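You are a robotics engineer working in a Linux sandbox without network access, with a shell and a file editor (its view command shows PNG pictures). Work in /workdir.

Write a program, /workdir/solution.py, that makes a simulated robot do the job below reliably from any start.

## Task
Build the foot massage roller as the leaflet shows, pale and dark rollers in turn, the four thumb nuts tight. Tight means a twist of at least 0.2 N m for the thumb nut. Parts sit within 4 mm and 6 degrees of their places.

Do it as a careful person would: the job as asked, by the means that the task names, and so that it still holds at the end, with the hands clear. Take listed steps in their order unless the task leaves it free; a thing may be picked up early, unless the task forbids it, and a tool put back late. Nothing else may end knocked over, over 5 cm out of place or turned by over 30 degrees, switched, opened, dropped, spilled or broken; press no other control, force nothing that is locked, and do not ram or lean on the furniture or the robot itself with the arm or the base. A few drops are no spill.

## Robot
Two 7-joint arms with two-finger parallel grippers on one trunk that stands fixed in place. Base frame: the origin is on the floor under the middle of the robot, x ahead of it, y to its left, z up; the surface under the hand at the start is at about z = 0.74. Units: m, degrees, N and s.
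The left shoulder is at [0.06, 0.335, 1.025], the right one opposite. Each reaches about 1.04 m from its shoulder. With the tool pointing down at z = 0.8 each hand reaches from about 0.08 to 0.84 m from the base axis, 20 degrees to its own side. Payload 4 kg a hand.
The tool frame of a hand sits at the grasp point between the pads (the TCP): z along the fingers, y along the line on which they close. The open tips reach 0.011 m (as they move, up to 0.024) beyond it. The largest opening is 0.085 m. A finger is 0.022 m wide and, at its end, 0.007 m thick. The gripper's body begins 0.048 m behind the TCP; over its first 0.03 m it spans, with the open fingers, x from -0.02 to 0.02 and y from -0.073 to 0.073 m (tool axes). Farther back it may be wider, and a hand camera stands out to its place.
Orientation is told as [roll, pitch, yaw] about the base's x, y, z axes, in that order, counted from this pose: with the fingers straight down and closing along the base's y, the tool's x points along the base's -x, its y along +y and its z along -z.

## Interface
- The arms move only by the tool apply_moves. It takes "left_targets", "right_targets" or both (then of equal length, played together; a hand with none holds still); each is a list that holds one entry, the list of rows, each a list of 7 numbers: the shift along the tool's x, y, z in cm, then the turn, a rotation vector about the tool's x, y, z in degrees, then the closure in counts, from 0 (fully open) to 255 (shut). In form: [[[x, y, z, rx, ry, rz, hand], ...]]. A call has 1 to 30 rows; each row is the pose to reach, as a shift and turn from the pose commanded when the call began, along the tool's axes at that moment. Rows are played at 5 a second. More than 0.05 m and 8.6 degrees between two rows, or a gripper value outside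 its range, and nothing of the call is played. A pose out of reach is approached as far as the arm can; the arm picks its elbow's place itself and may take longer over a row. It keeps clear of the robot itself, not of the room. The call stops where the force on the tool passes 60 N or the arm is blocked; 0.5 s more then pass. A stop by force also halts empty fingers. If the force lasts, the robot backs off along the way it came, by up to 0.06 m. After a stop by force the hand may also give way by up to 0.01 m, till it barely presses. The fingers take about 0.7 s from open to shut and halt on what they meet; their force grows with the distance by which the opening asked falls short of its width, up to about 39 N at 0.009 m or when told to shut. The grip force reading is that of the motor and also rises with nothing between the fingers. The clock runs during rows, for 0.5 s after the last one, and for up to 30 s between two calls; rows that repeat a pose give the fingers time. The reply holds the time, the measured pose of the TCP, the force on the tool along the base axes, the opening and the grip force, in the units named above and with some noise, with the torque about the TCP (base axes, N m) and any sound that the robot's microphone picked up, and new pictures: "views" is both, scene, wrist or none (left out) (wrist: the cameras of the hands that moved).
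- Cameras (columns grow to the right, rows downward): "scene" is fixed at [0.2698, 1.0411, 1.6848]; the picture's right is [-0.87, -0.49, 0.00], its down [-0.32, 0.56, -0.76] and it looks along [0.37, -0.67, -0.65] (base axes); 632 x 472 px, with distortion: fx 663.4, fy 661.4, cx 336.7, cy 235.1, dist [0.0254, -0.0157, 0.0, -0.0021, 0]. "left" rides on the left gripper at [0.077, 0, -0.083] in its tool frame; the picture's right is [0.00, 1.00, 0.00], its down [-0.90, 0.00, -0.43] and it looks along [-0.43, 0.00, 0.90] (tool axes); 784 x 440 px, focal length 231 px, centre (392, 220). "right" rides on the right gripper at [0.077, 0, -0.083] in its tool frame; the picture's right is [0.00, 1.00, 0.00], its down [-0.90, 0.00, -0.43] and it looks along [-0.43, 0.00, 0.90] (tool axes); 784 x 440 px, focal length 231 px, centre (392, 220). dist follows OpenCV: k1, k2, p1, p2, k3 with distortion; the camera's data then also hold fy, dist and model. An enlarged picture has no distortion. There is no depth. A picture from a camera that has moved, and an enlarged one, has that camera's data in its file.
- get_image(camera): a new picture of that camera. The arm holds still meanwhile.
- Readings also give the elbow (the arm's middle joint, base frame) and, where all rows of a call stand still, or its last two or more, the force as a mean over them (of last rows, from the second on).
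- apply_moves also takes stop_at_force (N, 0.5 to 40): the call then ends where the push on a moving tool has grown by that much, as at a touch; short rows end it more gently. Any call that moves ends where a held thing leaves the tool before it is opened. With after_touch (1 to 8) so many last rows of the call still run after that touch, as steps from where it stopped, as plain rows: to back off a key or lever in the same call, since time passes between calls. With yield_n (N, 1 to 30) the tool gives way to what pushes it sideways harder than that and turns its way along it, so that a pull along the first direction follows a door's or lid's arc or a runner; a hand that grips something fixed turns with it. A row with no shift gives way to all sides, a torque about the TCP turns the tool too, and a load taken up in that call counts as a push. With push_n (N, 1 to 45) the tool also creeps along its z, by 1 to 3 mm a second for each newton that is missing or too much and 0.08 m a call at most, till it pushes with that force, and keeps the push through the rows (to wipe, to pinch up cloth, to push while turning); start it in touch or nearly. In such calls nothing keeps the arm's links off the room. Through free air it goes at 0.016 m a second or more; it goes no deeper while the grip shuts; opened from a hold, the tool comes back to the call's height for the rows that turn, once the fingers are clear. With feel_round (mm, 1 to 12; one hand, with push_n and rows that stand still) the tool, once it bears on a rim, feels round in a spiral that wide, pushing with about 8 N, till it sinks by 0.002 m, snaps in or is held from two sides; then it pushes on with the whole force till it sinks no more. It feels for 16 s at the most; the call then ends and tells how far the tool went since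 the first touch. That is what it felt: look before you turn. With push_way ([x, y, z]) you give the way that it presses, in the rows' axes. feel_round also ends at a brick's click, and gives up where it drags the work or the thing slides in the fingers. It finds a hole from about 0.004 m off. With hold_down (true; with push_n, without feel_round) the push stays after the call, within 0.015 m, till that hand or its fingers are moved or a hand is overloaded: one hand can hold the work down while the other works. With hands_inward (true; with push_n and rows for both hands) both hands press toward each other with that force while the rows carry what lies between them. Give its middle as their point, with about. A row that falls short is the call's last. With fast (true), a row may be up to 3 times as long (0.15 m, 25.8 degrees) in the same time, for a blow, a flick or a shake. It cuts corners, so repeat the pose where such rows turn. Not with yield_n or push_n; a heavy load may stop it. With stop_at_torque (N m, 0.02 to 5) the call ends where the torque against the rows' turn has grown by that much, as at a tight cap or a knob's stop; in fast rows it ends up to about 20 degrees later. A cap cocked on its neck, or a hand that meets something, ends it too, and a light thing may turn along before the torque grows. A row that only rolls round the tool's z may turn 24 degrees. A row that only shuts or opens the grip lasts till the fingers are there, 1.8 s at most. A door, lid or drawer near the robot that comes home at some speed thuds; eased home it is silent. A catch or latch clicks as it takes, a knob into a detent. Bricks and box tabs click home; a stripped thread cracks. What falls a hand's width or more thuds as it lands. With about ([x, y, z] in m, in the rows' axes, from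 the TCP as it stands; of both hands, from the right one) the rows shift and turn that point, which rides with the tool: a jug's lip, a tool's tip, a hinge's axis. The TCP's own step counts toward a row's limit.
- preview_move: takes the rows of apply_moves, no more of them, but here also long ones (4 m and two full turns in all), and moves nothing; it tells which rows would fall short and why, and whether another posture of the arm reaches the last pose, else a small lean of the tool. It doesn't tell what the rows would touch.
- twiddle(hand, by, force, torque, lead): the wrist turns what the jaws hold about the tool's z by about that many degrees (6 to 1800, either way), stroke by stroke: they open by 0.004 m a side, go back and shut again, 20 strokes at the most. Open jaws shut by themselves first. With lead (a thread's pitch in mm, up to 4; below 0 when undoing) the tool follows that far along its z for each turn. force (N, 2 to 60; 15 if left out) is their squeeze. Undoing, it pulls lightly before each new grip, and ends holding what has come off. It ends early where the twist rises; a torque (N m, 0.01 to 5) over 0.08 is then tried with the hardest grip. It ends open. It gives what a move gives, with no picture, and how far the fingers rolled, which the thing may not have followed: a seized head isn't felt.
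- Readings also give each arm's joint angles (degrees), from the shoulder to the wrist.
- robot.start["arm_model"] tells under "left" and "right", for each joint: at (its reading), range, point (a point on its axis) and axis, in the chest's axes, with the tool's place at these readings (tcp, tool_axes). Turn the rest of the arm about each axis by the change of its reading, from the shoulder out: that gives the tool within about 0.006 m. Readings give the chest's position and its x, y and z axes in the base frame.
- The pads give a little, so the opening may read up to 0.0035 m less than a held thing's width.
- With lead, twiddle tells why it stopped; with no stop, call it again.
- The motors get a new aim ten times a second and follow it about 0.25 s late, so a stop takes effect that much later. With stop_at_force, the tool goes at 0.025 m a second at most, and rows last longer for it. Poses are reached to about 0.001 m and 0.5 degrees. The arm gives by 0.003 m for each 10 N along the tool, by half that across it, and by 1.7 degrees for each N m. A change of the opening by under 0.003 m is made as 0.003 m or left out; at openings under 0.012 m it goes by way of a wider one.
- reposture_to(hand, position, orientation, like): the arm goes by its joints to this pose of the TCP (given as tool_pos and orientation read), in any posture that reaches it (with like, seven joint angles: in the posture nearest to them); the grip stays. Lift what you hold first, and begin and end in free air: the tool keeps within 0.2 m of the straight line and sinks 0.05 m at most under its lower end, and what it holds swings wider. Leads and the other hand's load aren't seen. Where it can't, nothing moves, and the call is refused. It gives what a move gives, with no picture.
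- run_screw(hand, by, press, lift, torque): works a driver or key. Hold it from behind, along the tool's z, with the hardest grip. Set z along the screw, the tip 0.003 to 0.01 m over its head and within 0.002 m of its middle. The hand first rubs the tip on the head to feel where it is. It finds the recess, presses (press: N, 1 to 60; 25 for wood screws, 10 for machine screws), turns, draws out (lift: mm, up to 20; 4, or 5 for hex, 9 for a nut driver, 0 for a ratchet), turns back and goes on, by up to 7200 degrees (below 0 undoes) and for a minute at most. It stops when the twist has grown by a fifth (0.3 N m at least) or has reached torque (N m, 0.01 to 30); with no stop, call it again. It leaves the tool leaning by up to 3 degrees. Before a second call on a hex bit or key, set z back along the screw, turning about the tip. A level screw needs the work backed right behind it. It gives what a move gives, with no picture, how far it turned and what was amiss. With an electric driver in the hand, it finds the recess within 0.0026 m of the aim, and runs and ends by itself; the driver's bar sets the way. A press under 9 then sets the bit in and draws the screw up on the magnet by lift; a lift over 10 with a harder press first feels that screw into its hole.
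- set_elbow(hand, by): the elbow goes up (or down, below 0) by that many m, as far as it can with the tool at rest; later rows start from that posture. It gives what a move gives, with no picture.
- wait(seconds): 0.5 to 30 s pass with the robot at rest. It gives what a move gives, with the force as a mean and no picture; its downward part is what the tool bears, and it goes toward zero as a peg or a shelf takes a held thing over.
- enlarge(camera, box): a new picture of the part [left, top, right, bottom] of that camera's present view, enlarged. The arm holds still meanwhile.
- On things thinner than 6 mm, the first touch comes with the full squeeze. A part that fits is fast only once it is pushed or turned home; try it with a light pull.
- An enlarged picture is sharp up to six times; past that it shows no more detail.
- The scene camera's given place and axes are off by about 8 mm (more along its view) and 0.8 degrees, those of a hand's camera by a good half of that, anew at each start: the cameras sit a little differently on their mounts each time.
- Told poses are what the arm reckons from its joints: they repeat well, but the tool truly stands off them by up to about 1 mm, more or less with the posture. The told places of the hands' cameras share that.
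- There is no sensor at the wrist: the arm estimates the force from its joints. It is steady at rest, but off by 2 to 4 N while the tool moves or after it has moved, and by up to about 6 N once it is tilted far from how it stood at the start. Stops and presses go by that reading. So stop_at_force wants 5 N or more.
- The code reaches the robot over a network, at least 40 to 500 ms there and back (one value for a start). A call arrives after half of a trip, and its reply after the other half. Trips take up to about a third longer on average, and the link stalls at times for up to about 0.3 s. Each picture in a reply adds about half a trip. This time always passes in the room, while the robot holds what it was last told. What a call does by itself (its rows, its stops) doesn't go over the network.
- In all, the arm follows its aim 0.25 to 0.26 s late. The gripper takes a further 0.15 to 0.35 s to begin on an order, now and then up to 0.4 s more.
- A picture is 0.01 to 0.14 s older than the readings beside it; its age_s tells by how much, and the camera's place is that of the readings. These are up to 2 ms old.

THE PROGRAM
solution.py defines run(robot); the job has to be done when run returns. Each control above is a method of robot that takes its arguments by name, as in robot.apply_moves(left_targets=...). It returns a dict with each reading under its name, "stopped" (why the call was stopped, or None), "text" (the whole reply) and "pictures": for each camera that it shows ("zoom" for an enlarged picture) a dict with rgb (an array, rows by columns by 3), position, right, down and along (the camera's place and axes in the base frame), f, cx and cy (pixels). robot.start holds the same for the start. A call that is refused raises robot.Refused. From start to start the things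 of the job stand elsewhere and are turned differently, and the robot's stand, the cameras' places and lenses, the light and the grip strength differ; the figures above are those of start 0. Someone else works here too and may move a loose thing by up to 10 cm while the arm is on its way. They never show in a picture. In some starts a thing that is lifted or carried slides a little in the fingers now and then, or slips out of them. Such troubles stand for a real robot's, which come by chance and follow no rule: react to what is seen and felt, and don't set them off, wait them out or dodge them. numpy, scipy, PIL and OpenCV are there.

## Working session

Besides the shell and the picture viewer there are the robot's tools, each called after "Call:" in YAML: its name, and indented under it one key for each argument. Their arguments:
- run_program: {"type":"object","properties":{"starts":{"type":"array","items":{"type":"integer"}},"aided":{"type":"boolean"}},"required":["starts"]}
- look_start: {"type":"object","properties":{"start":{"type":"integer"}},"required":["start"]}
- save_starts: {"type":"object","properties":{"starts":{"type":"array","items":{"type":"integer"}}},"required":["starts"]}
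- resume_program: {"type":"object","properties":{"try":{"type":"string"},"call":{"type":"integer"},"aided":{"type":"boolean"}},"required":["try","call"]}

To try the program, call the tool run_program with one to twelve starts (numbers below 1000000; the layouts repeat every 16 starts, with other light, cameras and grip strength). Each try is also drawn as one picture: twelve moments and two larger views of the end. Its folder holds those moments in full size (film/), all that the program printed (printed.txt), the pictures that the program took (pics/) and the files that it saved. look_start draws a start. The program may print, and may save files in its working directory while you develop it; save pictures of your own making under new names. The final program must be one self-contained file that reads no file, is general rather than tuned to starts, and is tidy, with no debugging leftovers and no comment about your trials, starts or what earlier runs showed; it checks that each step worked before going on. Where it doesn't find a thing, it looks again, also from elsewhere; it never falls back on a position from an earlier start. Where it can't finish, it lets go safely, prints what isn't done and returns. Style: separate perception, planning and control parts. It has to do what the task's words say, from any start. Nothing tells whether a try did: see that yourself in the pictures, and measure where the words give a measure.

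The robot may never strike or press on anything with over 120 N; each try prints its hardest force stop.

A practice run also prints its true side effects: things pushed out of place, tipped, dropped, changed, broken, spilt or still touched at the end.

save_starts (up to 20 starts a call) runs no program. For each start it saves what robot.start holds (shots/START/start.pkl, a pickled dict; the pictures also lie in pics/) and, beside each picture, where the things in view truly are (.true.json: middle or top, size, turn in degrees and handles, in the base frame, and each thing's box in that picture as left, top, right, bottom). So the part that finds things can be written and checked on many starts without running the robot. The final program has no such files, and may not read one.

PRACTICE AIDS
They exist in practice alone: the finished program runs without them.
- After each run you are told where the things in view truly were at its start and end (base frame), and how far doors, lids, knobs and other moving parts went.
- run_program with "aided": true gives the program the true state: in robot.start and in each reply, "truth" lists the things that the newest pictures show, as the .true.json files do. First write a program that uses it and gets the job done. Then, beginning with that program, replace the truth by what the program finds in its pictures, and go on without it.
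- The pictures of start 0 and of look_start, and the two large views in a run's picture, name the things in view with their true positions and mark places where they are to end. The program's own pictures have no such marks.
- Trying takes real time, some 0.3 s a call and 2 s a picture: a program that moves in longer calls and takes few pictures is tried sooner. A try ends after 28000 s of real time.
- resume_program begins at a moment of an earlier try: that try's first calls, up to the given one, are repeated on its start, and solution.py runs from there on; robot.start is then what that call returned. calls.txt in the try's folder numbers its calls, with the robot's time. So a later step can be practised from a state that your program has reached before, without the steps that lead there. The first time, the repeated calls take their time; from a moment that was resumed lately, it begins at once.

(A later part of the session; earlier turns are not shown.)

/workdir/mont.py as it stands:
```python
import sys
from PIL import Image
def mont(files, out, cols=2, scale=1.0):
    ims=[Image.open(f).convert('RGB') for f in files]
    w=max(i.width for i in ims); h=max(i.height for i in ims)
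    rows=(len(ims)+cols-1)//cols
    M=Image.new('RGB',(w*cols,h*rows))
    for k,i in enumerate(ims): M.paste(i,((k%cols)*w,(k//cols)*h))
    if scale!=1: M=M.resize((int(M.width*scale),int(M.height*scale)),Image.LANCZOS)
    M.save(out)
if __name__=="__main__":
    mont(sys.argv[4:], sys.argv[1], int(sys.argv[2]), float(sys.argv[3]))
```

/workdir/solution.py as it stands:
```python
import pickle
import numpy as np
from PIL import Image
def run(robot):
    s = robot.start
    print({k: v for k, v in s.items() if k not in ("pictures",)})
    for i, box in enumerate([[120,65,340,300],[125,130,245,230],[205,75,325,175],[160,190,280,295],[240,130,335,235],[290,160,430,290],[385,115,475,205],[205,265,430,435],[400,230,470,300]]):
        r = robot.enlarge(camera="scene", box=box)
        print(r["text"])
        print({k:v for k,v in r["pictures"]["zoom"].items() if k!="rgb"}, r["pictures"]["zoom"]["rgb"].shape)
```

View /workdir/tmp/a.png

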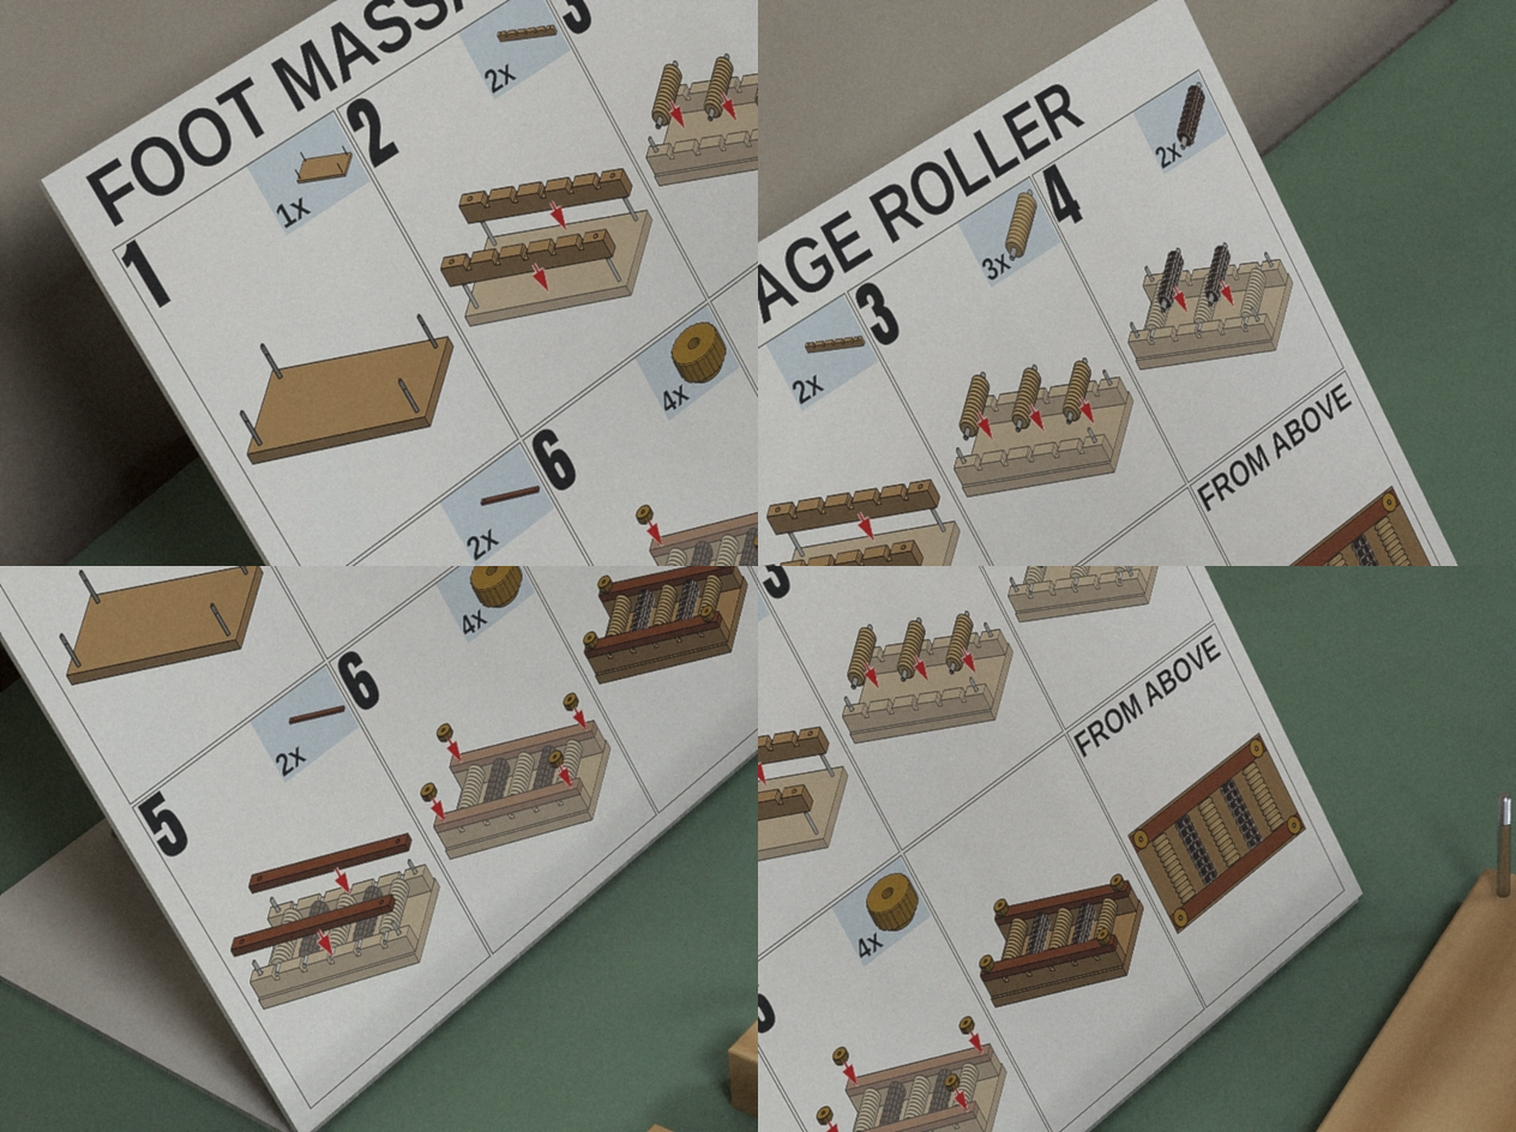

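View /workdir/tmp/b.png

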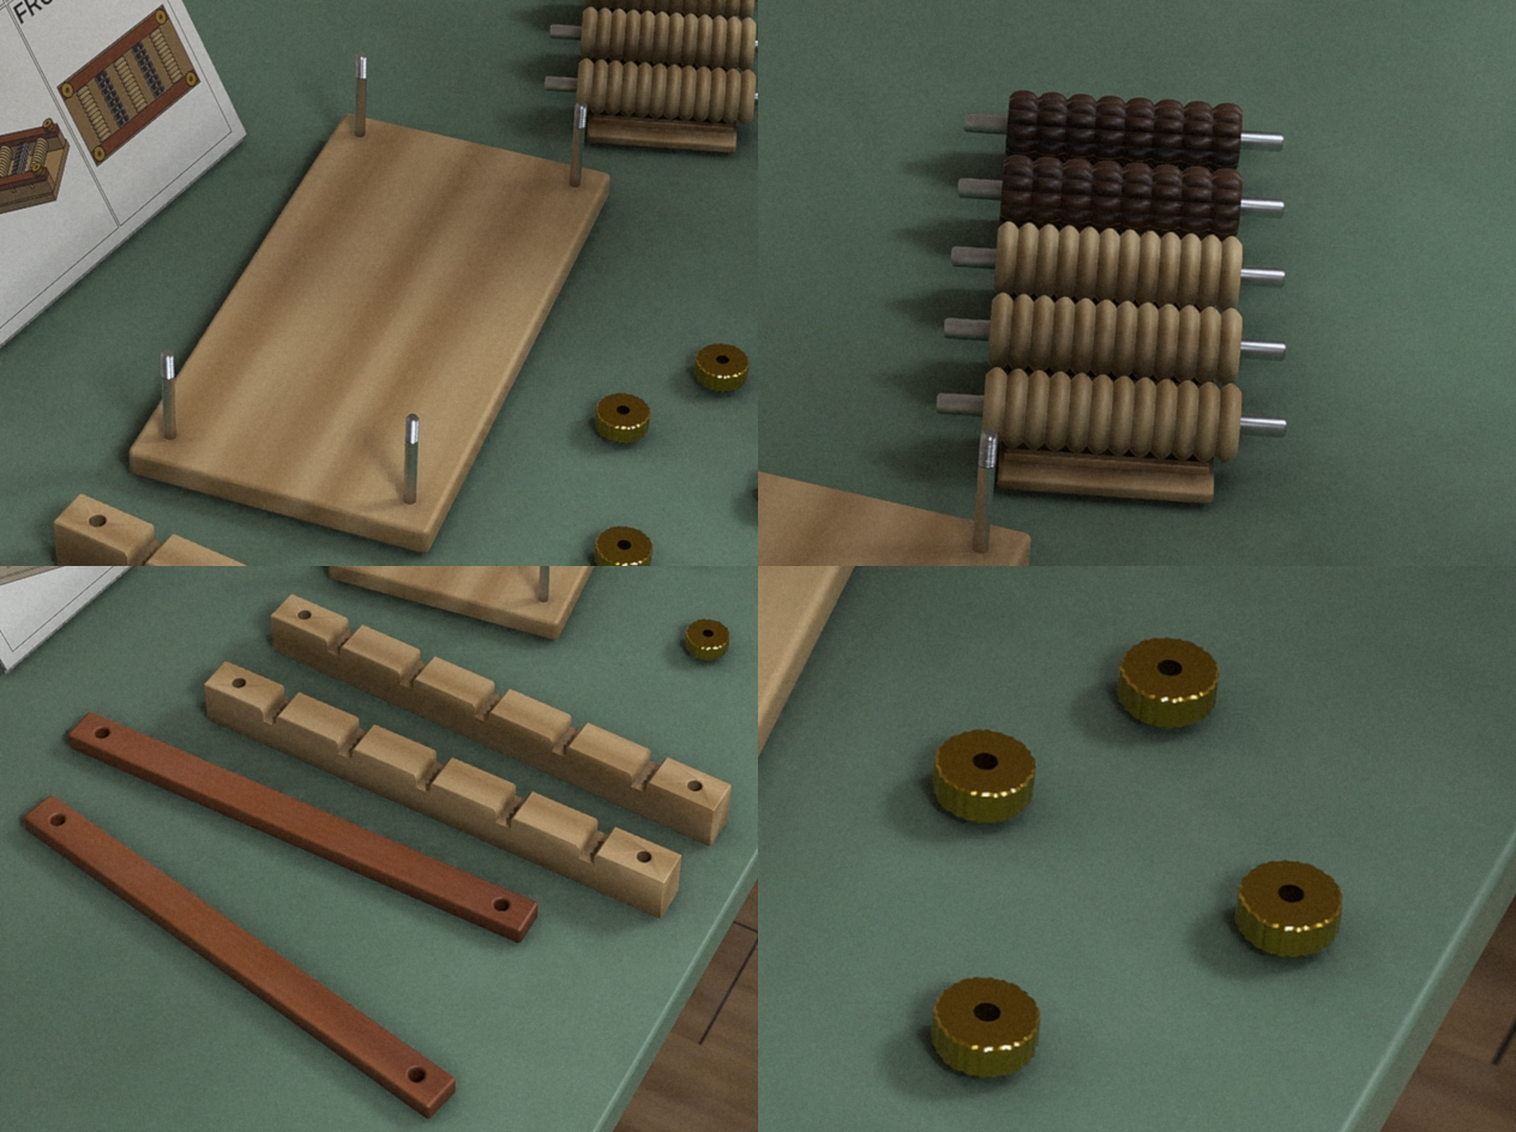

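View /workdir/tmp/c.png

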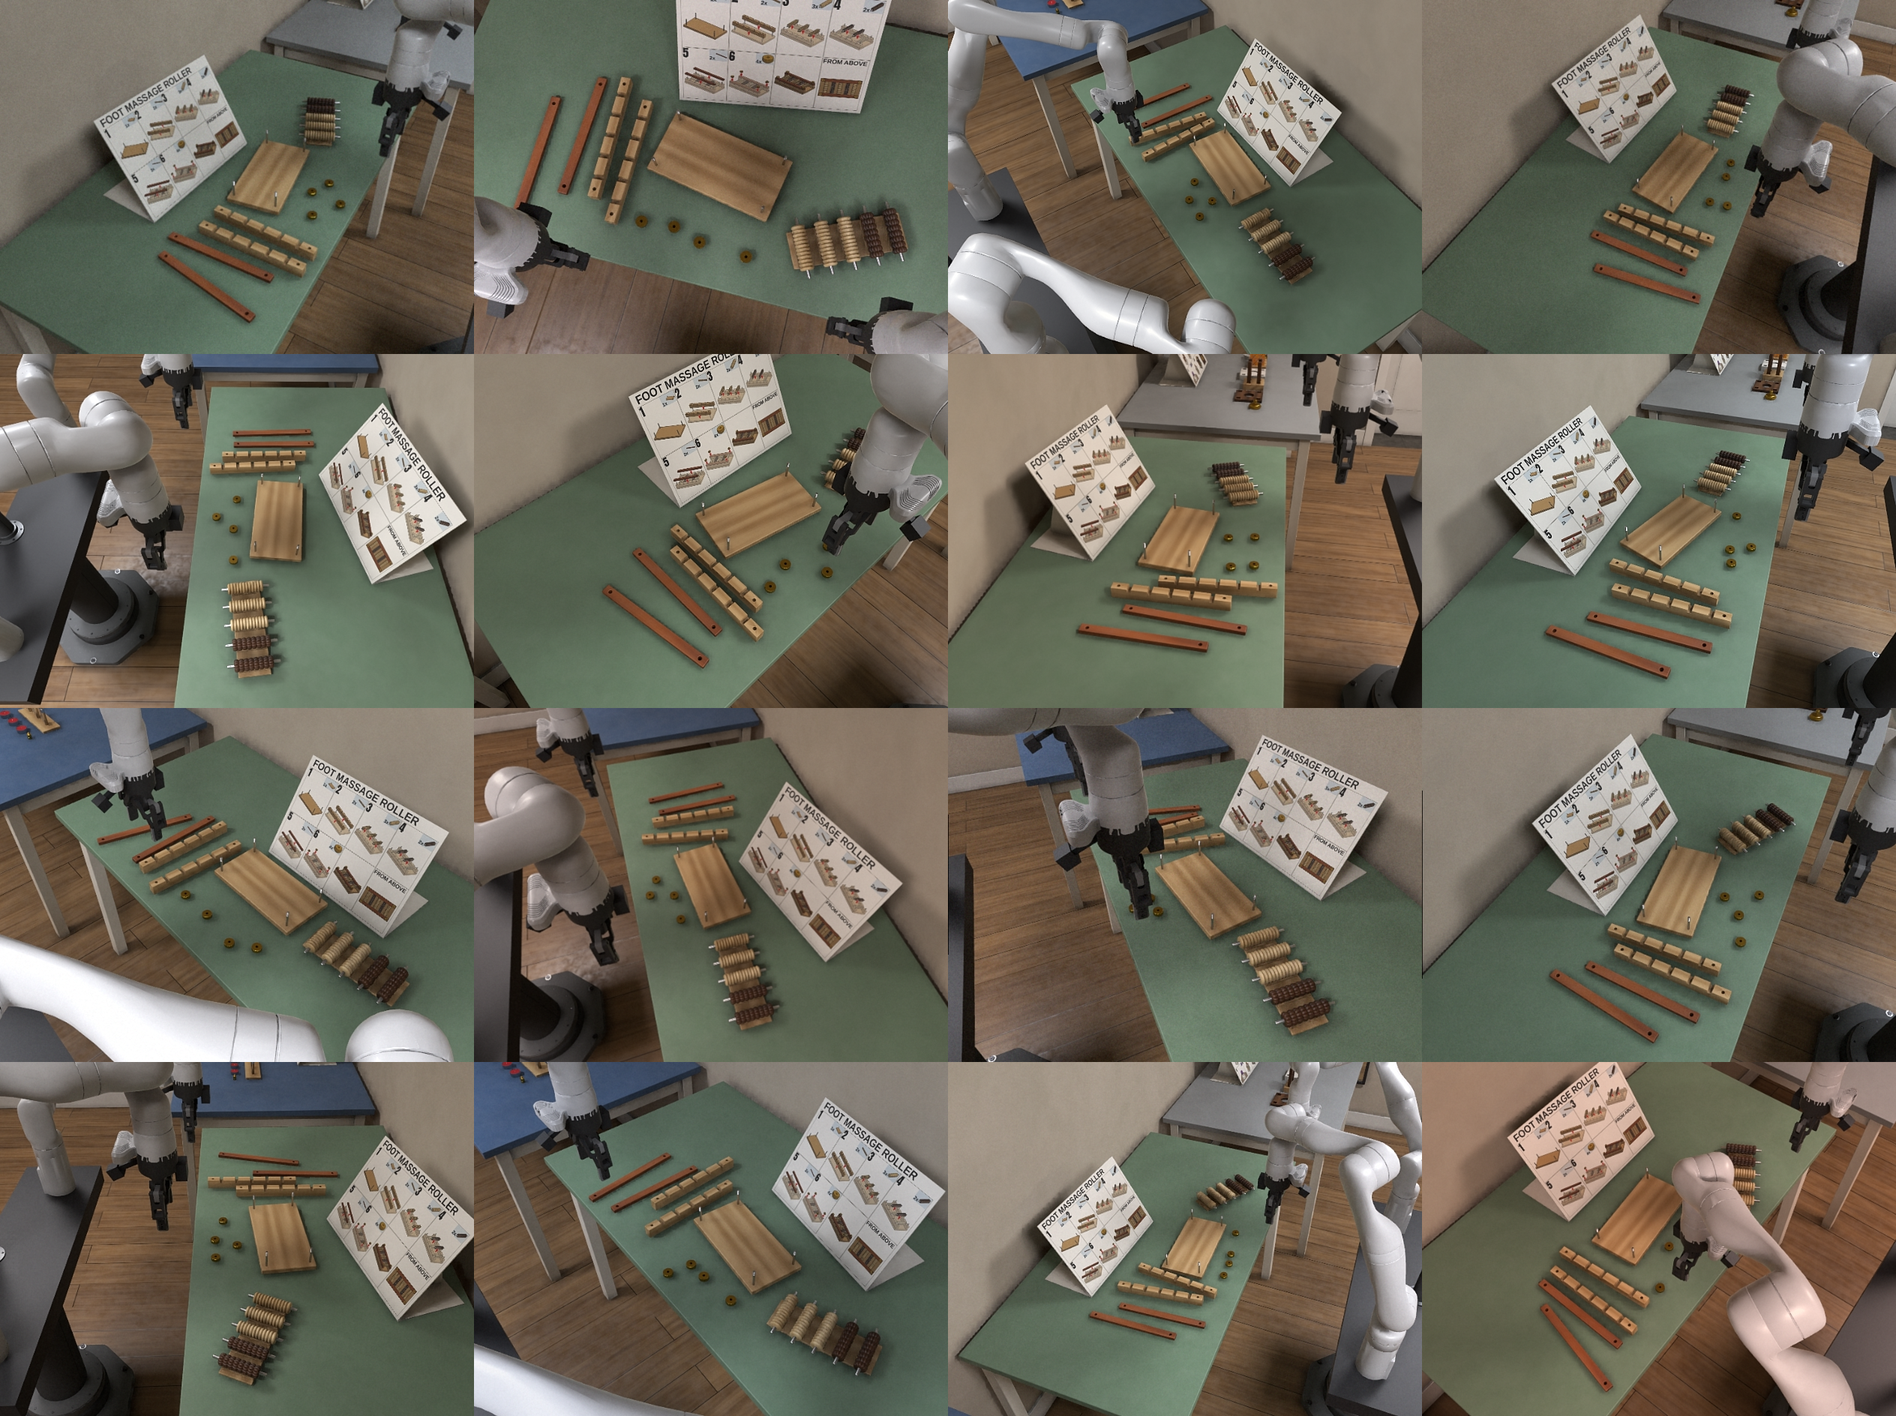

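```bash
cd /workdir; cat > tmp/lay.py <<'EOF'
import json,pickle
for s in range(16):
    T={}
    for c in ('scene','left','right'):
        for t in json.load(open(f'shots/{s}/pics/000_{c}.true.json'))['things']:
            T[(t['name'],tuple(t['centre']))]=t
    st=pickle.load(open(f'shots/{s}/start.pkl','rb'))
    print(s, 'L',st['left_tool_pos'],st['left_orientation'],'R',st['right_tool_pos'],st['right_orientation'],'chest',st['chest position'], 'scene',st['pictures']['scene']['position'], st['pictures']['scene']['rgb'].shape, st['pictures']['left']['f'],st['pictures']['right']['f'],st['pictures']['left']['rgb'].shape)
    for n in ('roller base','notched bar','top rail','roller rest','thumb nut'):
        print('    ',n,[(t['centre'],t['yaw']) for k,t in T.items() if k[0]==n], {tuple(t['size']) for k,t in T.items() if k[0]==n})
print(st.keys()); print(st['pictures']['left'].keys(), st['pictures']['scene'].keys())
EOF
python3 tmp/lay.py; python3 mont.py tmp/c.png 3 0.8 $(for i in 1 2 5 6 11 15; do echo shots/$i/pics/000_left.png shots/$i/pics/000_right.png; done)
```

```text
0 L [0.4315, 0.1592, 1.057] [0.0, 0.0, 0.0] R [0.4916, -0.2324, 1.047] [0.0, -0.1, -0.1] chest [0.0, -0.0001, 1.0248] scene [0.2698 1.0411 1.6848] (472, 632, 3) 231.3 231.3 (440, 784, 3)
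     roller base [([0.767, 0.057, 0.775], -82.0)] {(0.29, 0.15, 0.07)}
     notched bar [([0.675, 0.272, 0.755], -2.0), ([0.678, 0.333, 0.755], -1.0)] {(0.29, 0.022, 0.03)}
     top rail [([0.735, 0.387, 0.746], 1.0), ([0.72, 0.475, 0.746], -10.0)] {(0.29, 0.022, 0.012)}
     roller rest [([0.752, -0.264, 0.746], -68.0)] {(0.25, 0.08, 0.012)}
     thumb nut [([0.594, 0.151, 0.747], -168.0), ([0.632, 0.067, 0.747], 177.0), ([0.604, 0.01, 0.747], -162.0), ([0.545, 0.075, 0.747], -159.0)] {(0.026, 0.026, 0.014)}
1 L [0.4795, 0.2559, 1.041] [0.0, -0.1, 0.0] R [0.4814, -0.252, 1.0139] [0.0, 0.0, -0.1] chest [0.0, 0.0001, 1.0249] scene [ 0.4565 -0.0362  1.8152] (472, 632, 3) 231.3 231.3 (440, 784, 3)
     roller base [([0.77, 0.065, 0.775], -101.0)] {(0.29, 0.15, 0.07)}
     notched bar [([0.73, 0.262, 0.755], 1.0), ([0.773, 0.32, 0.755], 3.0)] {(0.29, 0.022, 0.03)}
     top rail [([0.767, 0.387, 0.746], 0.0), ([0.694, 0.47, 0.746], 2.0)] {(0.29, 0.022, 0.012)}
     roller rest [([0.674, -0.242, 0.746], -65.0)] {(0.25, 0.08, 0.012)}
     thumb nut [([0.605, 0.198, 0.747], 163.0), ([0.611, 0.126, 0.747], -179.0), ([0.591, 0.064, 0.747], 148.0), ([0.586, -0.04, 0.747], 176.0)] {(0.026, 0.026, 0.014)}
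2 L [0.5123, 0.1822, 0.9909] [0.0, -0.1, 0.0] R [0.3065, -0.5758, 1.087] [0.0, 0.0, 0.0] chest [-0.0001, -0.0, 1.0247] scene [ 0.1767 -0.7728  2.0716] (472, 632, 3) 231.3 231.3 (440, 784, 3)
     roller base [([0.801, 0.067, 0.775], -93.0)] {(0.29, 0.15, 0.07)}
     notched bar [([0.715, 0.252, 0.755], 3.0), ([0.709, 0.316, 0.755], -7.0)] {(0.29, 0.022, 0.03)}
     top rail [([0.783, 0.382, 0.746], -1.0), ([0.745, 0.483, 0.746], -1.0)] {(0.29, 0.022, 0.012)}
     roller rest [] set()
     thumb nut [([0.668, 0.07, 0.747], -172.0), ([0.676, -0.025, 0.747], 175.0), ([0.616, 0.018, 0.747], 154.0), ([0.612, -0.054, 0.747], -148.0)] {(0.026, 0.026, 0.014)}
3 L [0.488, 0.239, 1.0322] [0.0, 0.0, -0.1] R [0.5139, -0.1773, 1.0267] [0.0, 0.0, -0.1] chest [0.0001, -0.0001, 1.0248] scene [0.5093 0.6303 1.609 ] (472, 632, 3) 231.3 231.3 (440, 784, 3)
     roller base [([0.759, 0.071, 0.775], -97.0)] {(0.29, 0.15, 0.07)}
     notched bar [([0.704, 0.268, 0.755], 4.0), ([0.73, 0.315, 0.755], 0.0)] {(0.29, 0.022, 0.03)}
     top rail [([0.738, 0.372, 0.746], 2.0), ([0.678, 0.437, 0.746], 8.0)] {(0.29, 0.022, 0.012)}
     roller rest [([0.697, -0.255, 0.746], -88.0)] {(0.25, 0.08, 0.012)}
     thumb nut [([0.565, 0.129, 0.747], 149.0), ([0.617, 0.139, 0.747], -159.0), ([0.604, 0.03, 0.747], 157.0), ([0.61, -0.029, 0.747], -168.0)] {(0.026, 0.026, 0.014)}
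4 L [0.5042, 0.2029, 1.0304] [0.0, 0.0, -0.1] R [0.5025, -0.2069, 1.0258] [0.0, 0.0, -0.1] chest [-0.0001, -0.0001, 1.0247] scene [ 0.6868 -0.5747  1.6599] (472, 632, 3) 231.3 231.3 (440, 784, 3)
     roller base [([0.761, 0.057, 0.775], -95.0)] {(0.29, 0.15, 0.07)}
     notched bar [([0.68, 0.267, 0.755], 3.0), ([0.72, 0.318, 0.755], 2.0)] {(0.29, 0.022, 0.03)}
     top rail [([0.756, 0.387, 0.746], 1.0), ([0.75, 0.447, 0.746], 2.0)] {(0.29, 0.022, 0.012)}
     roller rest [([0.677, -0.282, 0.746], -83.0)] {(0.25, 0.08, 0.012)}
     thumb nut [([0.569, 0.061, 0.747], 171.0), ([0.631, 0.131, 0.747], -171.0), ([0.624, 0.017, 0.747], -176.0), ([0.628, -0.091, 0.747], 162.0)] {(0.026, 0.026, 0.014)}
5 L [0.5213, 0.1527, 1.0362] [0.0, 0.0, 0.0] R [0.4287, -0.1662, 1.0871] [-0.1, -0.1, 0.0] chest [0.0001, -0.0002, 1.0247] scene [0.3646 0.5916 1.6398] (472, 632, 3) 231.3 231.3 (440, 784, 3)
     roller base [([0.795, 0.071, 0.775], -102.0)] {(0.29, 0.15, 0.07)}
     notched bar [([0.75, 0.263, 0.755], 1.0), ([0.703, 0.306, 0.755], 0.0)] {(0.29, 0.022, 0.03)}
     top rail [([0.77, 0.366, 0.746], 2.0), ([0.736, 0.453, 0.746], 11.0)] {(0.29, 0.022, 0.012)}
     roller rest [] set()
     thumb nut [([0.626, 0.203, 0.747], 156.0), ([0.643, 0.134, 0.747], -163.0), ([0.608, 0.019, 0.747], -163.0), ([0.563, 0.078, 0.747], 164.0)] {(0.026, 0.026, 0.014)}
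6 L [0.4262, 0.173, 1.0715] [0.1, 0.1, 0.1] R [0.4811, -0.2515, 1.076] [0.0, -0.1, -0.1] chest [0.0001, 0.0003, 1.0248] scene [0.594  1.1424 1.5692] (472, 632, 3) 231.3 231.3 (440, 784, 3)
     roller base [([0.795, 0.033, 0.775], -97.0)] {(0.29, 0.15, 0.07)}
     notched bar [([0.67, 0.23, 0.755], 3.0), ([0.776, 0.282, 0.755], -1.0)] {(0.29, 0.022, 0.03)}
     top rail [([0.734, 0.345, 0.746], -5.0), ([0.814, 0.413, 0.746], -2.0)] {(0.29, 0.022, 0.012)}
     roller rest [([0.677, -0.295, 0.746], -68.0)] {(0.25, 0.08, 0.012)}
     thumb nut [([0.646, 0.141, 0.747], 177.0), ([0.586, 0.125, 0.747], -168.0), ([0.665, 0.013, 0.747], -169.0), ([0.591, -0.002, 0.747], 143.0)] {(0.026, 0.026, 0.014)}
7 L [0.486, 0.2435, 1.0665] [0.0, -0.1, -0.1] R [0.4964, -0.2211, 1.0142] [0.0, 0.0, -0.1] chest [0.0002, 0.0003, 1.0248] scene [0.5362 0.8249 1.4685] (472, 632, 3) 231.3 231.3 (440, 784, 3)
     roller base [([0.797, 0.047, 0.775], -110.0)] {(0.29, 0.15, 0.07)}
     notched bar [([0.756, 0.253, 0.755], -5.0), ([0.715, 0.317, 0.755], 0.0)] {(0.29, 0.022, 0.03)}
     top rail [([0.741, 0.394, 0.746], 1.0), ([0.81, 0.465, 0.746], -3.0)] {(0.29, 0.022, 0.012)}
     roller rest [([0.722, -0.284, 0.746], -98.0)] {(0.25, 0.08, 0.012)}
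     thumb nut [([0.606, 0.134, 0.747], -168.0), ([0.566, 0.057, 0.747], -175.0), ([0.62, 0.084, 0.747], -157.0), ([0.63, -0.066, 0.747], 179.0)] {(0.026, 0.026, 0.014)}
8 L [0.5192, 0.1611, 1.0313] [0.1, -0.1, 0.0] R [0.2939, -0.5871, 1.082] [0.1, 0.0, 0.0] chest [0.0001, 0.0002, 1.0248] scene [ 0.1371 -0.6078  1.7277] (472, 632, 3) 231.3 231.3 (440, 784, 3)
     roller base [([0.783, 0.034, 0.775], -90.0)] {(0.29, 0.15, 0.07)}
     notched bar [([0.685, 0.224, 0.755], -4.0), ([0.708, 0.312, 0.755], -2.0)] {(0.29, 0.022, 0.03)}
     top rail [([0.713, 0.368, 0.746], 1.0), ([0.671, 0.461, 0.746], -16.0)] {(0.29, 0.022, 0.012)}
     roller rest [] set()
     thumb nut [([0.599, 0.162, 0.747], 171.0), ([0.599, 0.07, 0.747], 147.0), ([0.625, -0.092, 0.747], 172.0), ([0.584, -0.037, 0.747], -161.0)] {(0.026, 0.026, 0.014)}
9 L [0.4893, 0.2371, 1.0417] [0.0, 0.0, 0.0] R [0.4832, -0.2488, 1.0742] [0.0, -0.1, -0.1] chest [-0.0001, 0.0002, 1.0248] scene [ 0.5927 -0.5751  1.6455] (472, 632, 3) 231.3 231.3 (440, 784, 3)
     roller base [([0.747, 0.033, 0.775], -85.0)] {(0.29, 0.15, 0.07)}
     notched bar [([0.718, 0.24, 0.755], -11.0), ([0.768, 0.325, 0.755], -4.0)] {(0.29, 0.022, 0.03)}
     top rail [([0.8, 0.39, 0.746], 1.0), ([0.776, 0.468, 0.746], 3.0)] {(0.29, 0.022, 0.012)}
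     roller rest [([0.743, -0.286, 0.746], -92.0)] {(0.25, 0.08, 0.012)}
     thumb nut [([0.558, 0.041, 0.747], 173.0), ([0.588, 0.094, 0.747], 173.0), ([0.629, 0.02, 0.747], 168.0), ([0.629, -0.067, 0.747], 179.0)] {(0.026, 0.026, 0.014)}
10 L [0.507, 0.1955, 1.0287] [0.0, 0.1, 0.1] R [0.5087, -0.1919, 1.0197] [0.0, 0.0, 0.0] chest [0.0003, -0.0, 1.0248] scene [ 0.4219 -0.6566  1.4637] (472, 632, 3) 231.3 231.3 (440, 784, 3)
     roller base [([0.738, 0.033, 0.775], -82.0)] {(0.29, 0.15, 0.07)}
     notched bar [([0.74, 0.247, 0.755], -11.0), ([0.719, 0.324, 0.755], 4.0)] {(0.29, 0.022, 0.03)}
     top rail [([0.722, 0.389, 0.746], 0.0), ([0.75, 0.459, 0.746], -13.0)] {(0.29, 0.022, 0.012)}
     roller rest [([0.776, -0.27, 0.746], -93.0)] {(0.25, 0.08, 0.012)}
     thumb nut [([0.575, 0.161, 0.747], 169.0), ([0.597, 0.063, 0.747], -175.0), ([0.6, 0.01, 0.747], -179.0), ([0.549, 0.044, 0.747], -175.0)] {(0.026, 0.026, 0.014)}
11 L [0.4242, 0.178, 1.084] [0.0, -0.1, 0.0] R [0.4758, -0.2628, 1.0586] [0.0, 0.0, -0.1] chest [0.0001, -0.0001, 1.0246] scene [0.4984 0.7134 1.6185] (472, 632, 3) 231.3 231.3 (440, 784, 3)
     roller base [([0.78, 0.067, 0.775], -84.0)] {(0.29, 0.15, 0.07)}
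     notched bar [([0.741, 0.266, 0.755], 2.0), ([0.697, 0.315, 0.755], 0.0)] {(0.29, 0.022, 0.03)}
     top rail [([0.742, 0.38, 0.746], -2.0), ([0.805, 0.443, 0.746], -7.0)] {(0.29, 0.022, 0.012)}
     roller rest [([0.665, -0.243, 0.746], -120.0)] {(0.25, 0.08, 0.012)}
     thumb nut [([0.577, 0.164, 0.747], -158.0), ([0.607, 0.089, 0.747], -155.0), ([0.662, 0.048, 0.747], 176.0), ([0.579, 0.003, 0.747], 169.0)] {(0.026, 0.026, 0.014)}
12 L [0.5193, 0.1621, 1.0379] [0.0, 0.0, -0.1] R [0.488, -0.2382, 1.0734] [0.1, 0.0, -0.1] chest [0.0001, 0.0, 1.0247] scene [ 0.639  -1.0533  1.6952] (472, 632, 3) 231.3 231.3 (440, 784, 3)
     roller base [([0.758, 0.054, 0.775], -85.0)] {(0.29, 0.15, 0.07)}
     notched bar [([0.778, 0.274, 0.755], -1.0), ([0.686, 0.324, 0.755], -1.0)] {(0.29, 0.022, 0.03)}
     top rail [([0.836, 0.384, 0.746], -3.0), ([0.715, 0.483, 0.746], -14.0)] {(0.29, 0.022, 0.012)}
     roller rest [([0.674, -0.307, 0.746], -115.0)] {(0.25, 0.08, 0.012)}
     thumb nut [([0.592, 0.13, 0.747], -162.0), ([0.569, 0.043, 0.747], -175.0), ([0.632, 0.018, 0.747], 174.0), ([0.572, -0.032, 0.747], 155.0)] {(0.026, 0.026, 0.014)}
13 L [0.4853, 0.2441, 1.0365] [0.0, 0.0, 0.0] R [0.304, -0.5773, 1.0633] [0.1, 0.0, 0.1] chest [-0.0001, -0.0001, 1.0247] scene [ 0.1784 -0.6034  1.7324] (472, 632, 3) 231.3 231.3 (440, 784, 3)
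     roller base [([0.76, 0.051, 0.775], -97.0)] {(0.29, 0.15, 0.07)}
     notched bar [([0.725, 0.246, 0.755], 1.0), ([0.794, 0.325, 0.755], 2.0)] {(0.29, 0.022, 0.03)}
     top rail [([0.698, 0.383, 0.746], 0.0), ([0.67, 0.473, 0.746], 5.0)] {(0.29, 0.022, 0.012)}
     roller rest [] set()
     thumb nut [([0.547, 0.097, 0.747], 152.0), ([0.607, 0.082, 0.747], -154.0), ([0.609, 0.031, 0.747], 169.0), ([0.616, -0.067, 0.747], 167.0)] {(0.026, 0.026, 0.014)}
14 L [0.4436, 0.1199, 1.0595] [-0.1, 0.0, -0.1] R [0.4768, -0.2614, 1.0436] [0.0, -0.1, -0.1] chest [0.0001, -0.0001, 1.025] scene [0.2445 1.2663 2.0222] (472, 632, 3) 231.3 231.3 (440, 784, 3)
     roller base [([0.727, 0.048, 0.775], -89.0)] {(0.29, 0.15, 0.07)}
     notched bar [([0.723, 0.232, 0.755], -4.0), ([0.752, 0.304, 0.755], 8.0)] {(0.29, 0.022, 0.03)}
     top rail [([0.713, 0.381, 0.746], 5.0), ([0.784, 0.449, 0.746], 3.0)] {(0.29, 0.022, 0.012)}
     roller rest [([0.724, -0.287, 0.746], -122.0)] {(0.25, 0.08, 0.012)}
     thumb nut [([0.582, 0.148, 0.747], 156.0), ([0.583, 0.089, 0.747], -167.0), ([0.592, 0.041, 0.747], 161.0), ([0.611, -0.071, 0.747], 156.0)] {(0.026, 0.026, 0.014)}
15 L [0.5107, 0.1852, 0.9884] [0.0, -0.1, 0.0] R [0.487, -0.2429, 1.0451] [0.0, -0.3, -0.3] chest [-0.0, -0.0002, 1.0248] scene [0.2174 0.6432 1.9687] (472, 632, 3) 231.3 231.3 (440, 784, 3)
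     roller base [([0.798, 0.05, 0.775], -84.0)] {(0.29, 0.15, 0.07)}
     notched bar [([0.753, 0.267, 0.755], 4.0), ([0.73, 0.336, 0.755], 0.0)] {(0.29, 0.022, 0.03)}
     top rail [([0.736, 0.384, 0.746], -2.0), ([0.683, 0.456, 0.746], -12.0)] {(0.29, 0.022, 0.012)}
     roller rest [([0.654, -0.257, 0.746], -60.0)] {(0.25, 0.08, 0.012)}
     thumb nut [([0.611, 0.198, 0.747], 147.0), ([0.671, 0.08, 0.747], 174.0), ([0.603, 0.004, 0.747], -164.0), ([0.646, -0.066, 0.747], 158.0)] {(0.026, 0.026, 0.014)}
dict_keys(['stopped', 'text', 'clock', 'left_tool_pos', 'left_orientation', 'left_wrist_force', 'left_torque', 'left_finger_gap', 'left_gripper_force', 'left_joint angles', 'left_elbow', 'right_tool_pos', 'right_orientation', 'right_wrist_force', 'right_torque', 'right_finger_gap', 'right_gripper_force', 'right_joint angles', 'right_elbow', 'chest position', 'chest axes', 'pictures', 'arm_model'])
dict_keys(['position', 'right', 'down', 'along', 'f', 'cx', 'cy', 'age_s', 'rgb']) dict_keys(['position', 'right', 'down', 'along', 'f', 'cx', 'cy', 'fy', 'dist', 'model', 'age_s', 'rgb'])
```

View /workdir/tmp/c.png

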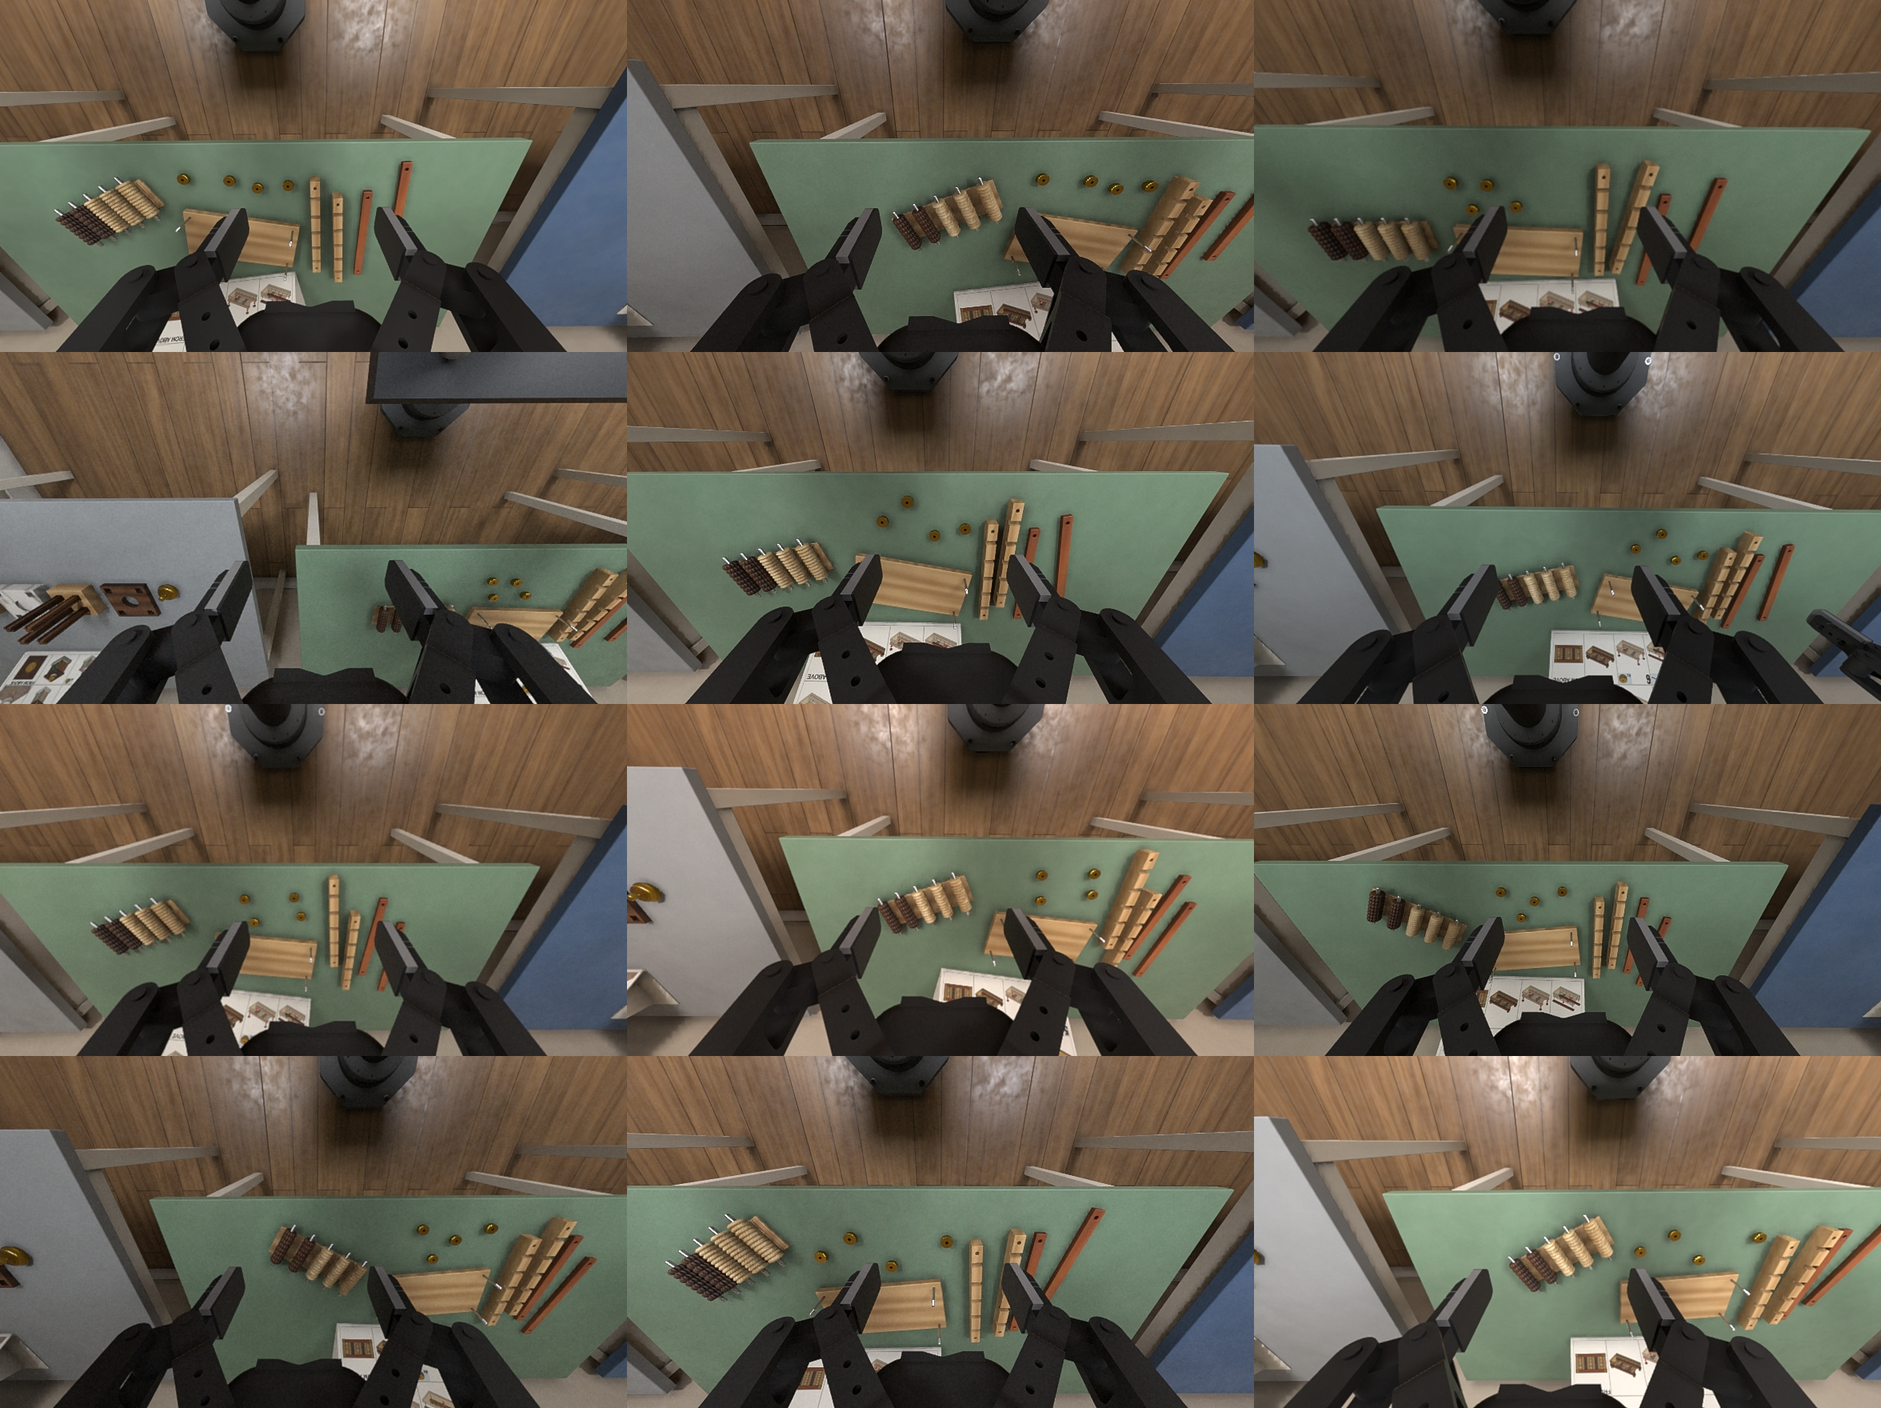

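```bash
cd /workdir; cat > tmp/kin.py <<'EOF'
import pickle, numpy as np
from scipy.spatial.transform import Rotation as Rot
np.set_printoptions(precision=4, suppress=True)
R0=np.diag([-1.,1,-1])
for s in range(0,16,3):
    st=pickle.load(open(f'shots/{s}/start.pkl','rb'))
    for h in ('left','right'):
        p=np.array(st[h+'_tool_pos']); R=Rot.from_euler('xyz',st[h+'_orientation'],degrees=True).as_matrix()@R0
        c=st['pictures'][h]
        m=st['arm_model'][h]; P=np.array(m['point'])
        print(s,h,R.T@(c['position']-p), R.T@c['along'], R.T@c['right'], np.linalg.norm(P[3]-P[1]).round(4), np.linalg.norm(P[5]-P[3]).round(4), np.linalg.norm(np.array(m['tcp'])-P[5]).round(4), st[h+'_joint angles'])
    c=st['pictures']['left']
    # table front edge along the middle column
    g=c['rgb'].astype(float); col=g[:,380:404].mean(1); green=(col[:,1]-col[:,0])/col.sum(1)>0.03
    v=np.argmax(green); d=c['along']+c['down']*(v-c['cy'])/c['f']
    print('  edge', c['position']+d*(0.73-c['position'][2])/d[2])
EOF
python3 tmp/kin.py
```

```text
0 left [ 0.0776  0.0011 -0.0829] [-0.4308  0.0002  0.9025] [-0.0006  1.     -0.0005] 0.4208 0.3144 0.3095 [-1.0, 17.1, -34.5, 87.4, 9.8, 78.5, 145.7]
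0 right [ 0.077   0.0008 -0.0832] [-0.4303  0.0008  0.9028] [ 0.0002  1.     -0.0007] 0.4208 0.3144 0.3095 [-26.3, 32.3, -66.4, 82.1, 29.5, 84.4, 140.5]
  edge [0.4998 0.1604 0.73  ]
3 left [ 0.0766 -0.0009 -0.0828] [-0.4307 -0.0003  0.9025] [-0.0005  1.      0.0002] 0.4209 0.3145 0.3095 [-28.5, 33.3, -68.2, 85.1, 31.0, 82.4, 139.6]
3 right [ 0.077  -0.0006 -0.0832] [-0.4307 -0.0005  0.9025] [-0.0006  1.      0.0004] 0.4208 0.3144 0.3095 [-8.7, 31.1, -46.3, 77.9, 22.3, 80.2, 142.8]
  edge [0.5042 0.2379 0.73  ]
6 left [ 0.0765  0.0013 -0.0827] [-0.4303 -0.002   0.9026] [-0.0025  1.      0.0011] 0.4208 0.3145 0.3095 [-5.1, 15.7, -37.3, 86.9, 9.6, 80.7, 147.2]
6 right [ 0.0761  0.0003 -0.0834] [-0.4289 -0.0002  0.9033] [-0.0014  1.     -0.0004] 0.4208 0.3145 0.3095 [-30.2, 29.2, -67.4, 80.4, 26.8, 87.7, 144.5]
  edge [0.508  0.1742 0.73  ]
9 left [ 0.0769  0.0007 -0.0828] [-0.4319 -0.0017  0.902 ] [-0.0019  1.      0.0011] 0.4208 0.3145 0.3095 [-3.2, 20.1, -21.8, 84.3, 7.5, 77.0, 160.9]
9 right [ 0.0766  0.0002 -0.083 ] [-0.4308 -0.0009  0.9025] [-0.0015  1.      0.0004] 0.4208 0.3144 0.3095 [-29.7, 29.9, -67.9, 80.2, 27.6, 87.8, 143.7]
  edge [0.5029 0.2373 0.73  ]
12 left [ 0.076  -0.0006 -0.0829] [-0.4293  0.002   0.9032] [ 0.0021  1.     -0.0013] 0.4208 0.3145 0.3095 [-4.0, 30.9, -41.7, 74.2, 20.2, 82.2, 143.8]
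12 right [ 0.0763 -0.0008 -0.0832] [-0.4301  0.0012  0.9028] [ 0.0017  1.     -0.0005] 0.4208 0.3145 0.3095 [-27.2, 30.7, -67.0, 78.9, 28.0, 88.2, 142.6]
  edge [0.5087 0.1621 0.73  ]
15 left [ 0.078   0.0005 -0.0828] [-0.4289  0.0003  0.9033] [0.0015 1.     0.0005] 0.4209 0.3144 0.3095 [-9.1, 31.5, -43.8, 84.1, 22.2, 73.2, 143.2]
15 right [ 0.0774  0.0004 -0.0833] [-0.4292  0.0008  0.9033] [0.0024 1.     0.0003] 0.4209 0.3143 0.3095 [-27.7, 30.2, -64.1, 83.9, 27.4, 82.5, 143.0]
  edge [0.5044 0.1857 0.73  ]
```

```bash
cd /workdir; cat > devlib.py <<'EOF'
import pickle, time
import numpy as np
from scipy.spatial.transform import Rotation as Rot
np.set_printoptions(precision=4, suppress=True, linewidth=160)
R0=np.diag([-1.,1,-1])
def ori(yaw=0,pitch=0,roll=0):
    return Rot.from_euler('z',yaw,degrees=True).as_matrix()@Rot.from_euler('xy',[roll,pitch],degrees=True).as_matrix()@R0
class Arm:
    def __init__(s,robot,side):
        s.r=robot; s.side=side; s.last=robot.start; s.grip=0; s.log=[]
        s.grip=int(round(255*(1-robot.start[side+'_finger_gap']/0.085))) if robot.start[side+'_finger_gap']<0.083 else 0
    @property
    def p(s): return np.array(s.last[s.side+'_tool_pos'])
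    @property
    def R(s): return Rot.from_euler('xyz',s.last[s.side+'_orientation'],degrees=True).as_matrix()@R0
    def rows(s,rows,**k):
        k.setdefault('views','none')
        s.last=s.r.apply_moves(**{s.side+'_targets':[rows]},**k); return s.last
    def go(s,p,R=None,grip=None,step=0.04,rstep=7,hold=0,**k):
        R=s.R if R is None else R
        if grip is not None: s.grip=grip
        d=s.R.T@(np.array(p)-s.p); w=Rot.from_matrix(s.R.T@R).as_rotvec(degrees=True)
        n=max(1,int(np.ceil(max(np.linalg.norm(d)/step,np.linalg.norm(w)/rstep))))
        rows=[[*map(float,d*100*i/n),*map(float,w*i/n),s.grip] for i in range(1,n+1)]
        rows+=[rows[-1]]*hold
        s.rows(rows,**k)
        s.report(p,R); return s.last
    def report(s,p=None,R=None):
        L=s.last; h=s.side
        print(h,'t',L['clock'],'p',s.p,L[h+'_orientation'],'err',None if p is None else (s.p-p)*1000,'F',L[h+'_wrist_force'],'T',L[h+'_torque'],'gap',L[h+'_finger_gap'],L[h+'_gripper_force'],'q',L[h+'_joint angles'],L['stopped'])
    def pic(s):
        r=s.r.get_image(camera=s.side); c=r['pictures'][s.side]
        print('  cam in tool',s.R.T@(c['position']-s.p), s.R.T@c['along'], s.R.T@c['right'])
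        s.cam=c; return c
    def zoom(s,P,k=6):
        c=s.cam; d=np.array(P)-c['position']; u=c['cx']+c['f']*(d@c['right'])/(d@c['along']); v=c['cy']+c['f']*(d@c['down'])/(d@c['along'])
        w,h=392/k,220/k
        u=np.clip(u,w,784-w); v=np.clip(v,h,440-h)
        r=s.r.enlarge(camera=s.side,box=[int(u-w),int(v-h),int(u+w),int(v+h)])
        return r['pictures']['zoom']
def things(robot,name): return [t for t in robot.start['truth'] if t['name']==name]
EOF
cat > exp.py <<'EOF'
def run(robot):
    t0=time.time()
    L=Arm(robot,'left'); Rr=Arm(robot,'right')
    print(robot.get_image(camera='left').keys())
    nut=np.array(things(robot,'thumb nut')[0]['centre'])
    L.go(nut+[0.0,0,0.08],ori(0)); L.pic(); z=L.zoom(nut); print({k:v for k,v in z.items() if k!='rgb'},z['rgb'].shape)
    L.go(nut+[0.0,0,0.08],ori(0)); L.pic()
    L.go(nut+[-0.06,0,0.035],ori(0,-35)); L.pic(); L.zoom(nut)
    L.go([0.55,0.27,0.87],ori(0))
    L.go([0.62,0.272,0.82],ori(0)); L.pic(); L.zoom([0.545,0.276,0.77]); L.zoom([0.62,0.274,0.77],3)
    L.go([0.66,0.40,0.82],ori(0)); L.pic(); L.zoom([0.605,0.385,0.752])
    L.go([0.60,0.33,0.9],ori(80))
    L.go([0.60,0.26,0.81],ori(88,-25)); L.pic(); L.zoom([0.625,0.274,0.77],3)
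    L.go([0.60,0.2,0.95],ori(0))
    L.go([0.66,0.178,0.83],ori(0,-35)); L.pic(); L.zoom([0.694,0.178,0.80],4)
    L.go([0.55,0.3,1.0],ori(0))
    Rr.go([0.68,-0.17,0.85],ori(20)); Rr.pic(); Rr.zoom([0.714,-0.171,0.762],2); Rr.zoom([0.66,-0.193,0.762],5)
    Rr.go([0.62,-0.21,0.80],ori(22,-35)); Rr.pic(); Rr.zoom([0.68,-0.215,0.762],2.5)
    Rr.go([0.55,-0.3,1.0],ori(0))
    print(robot.preview_move(right_targets=[[[-30,20,18,0,0,0,0]]])['text'])
    print(time.time()-t0)
EOF
cat devlib.py exp.py > solution.py
```

```text
(no output)
```

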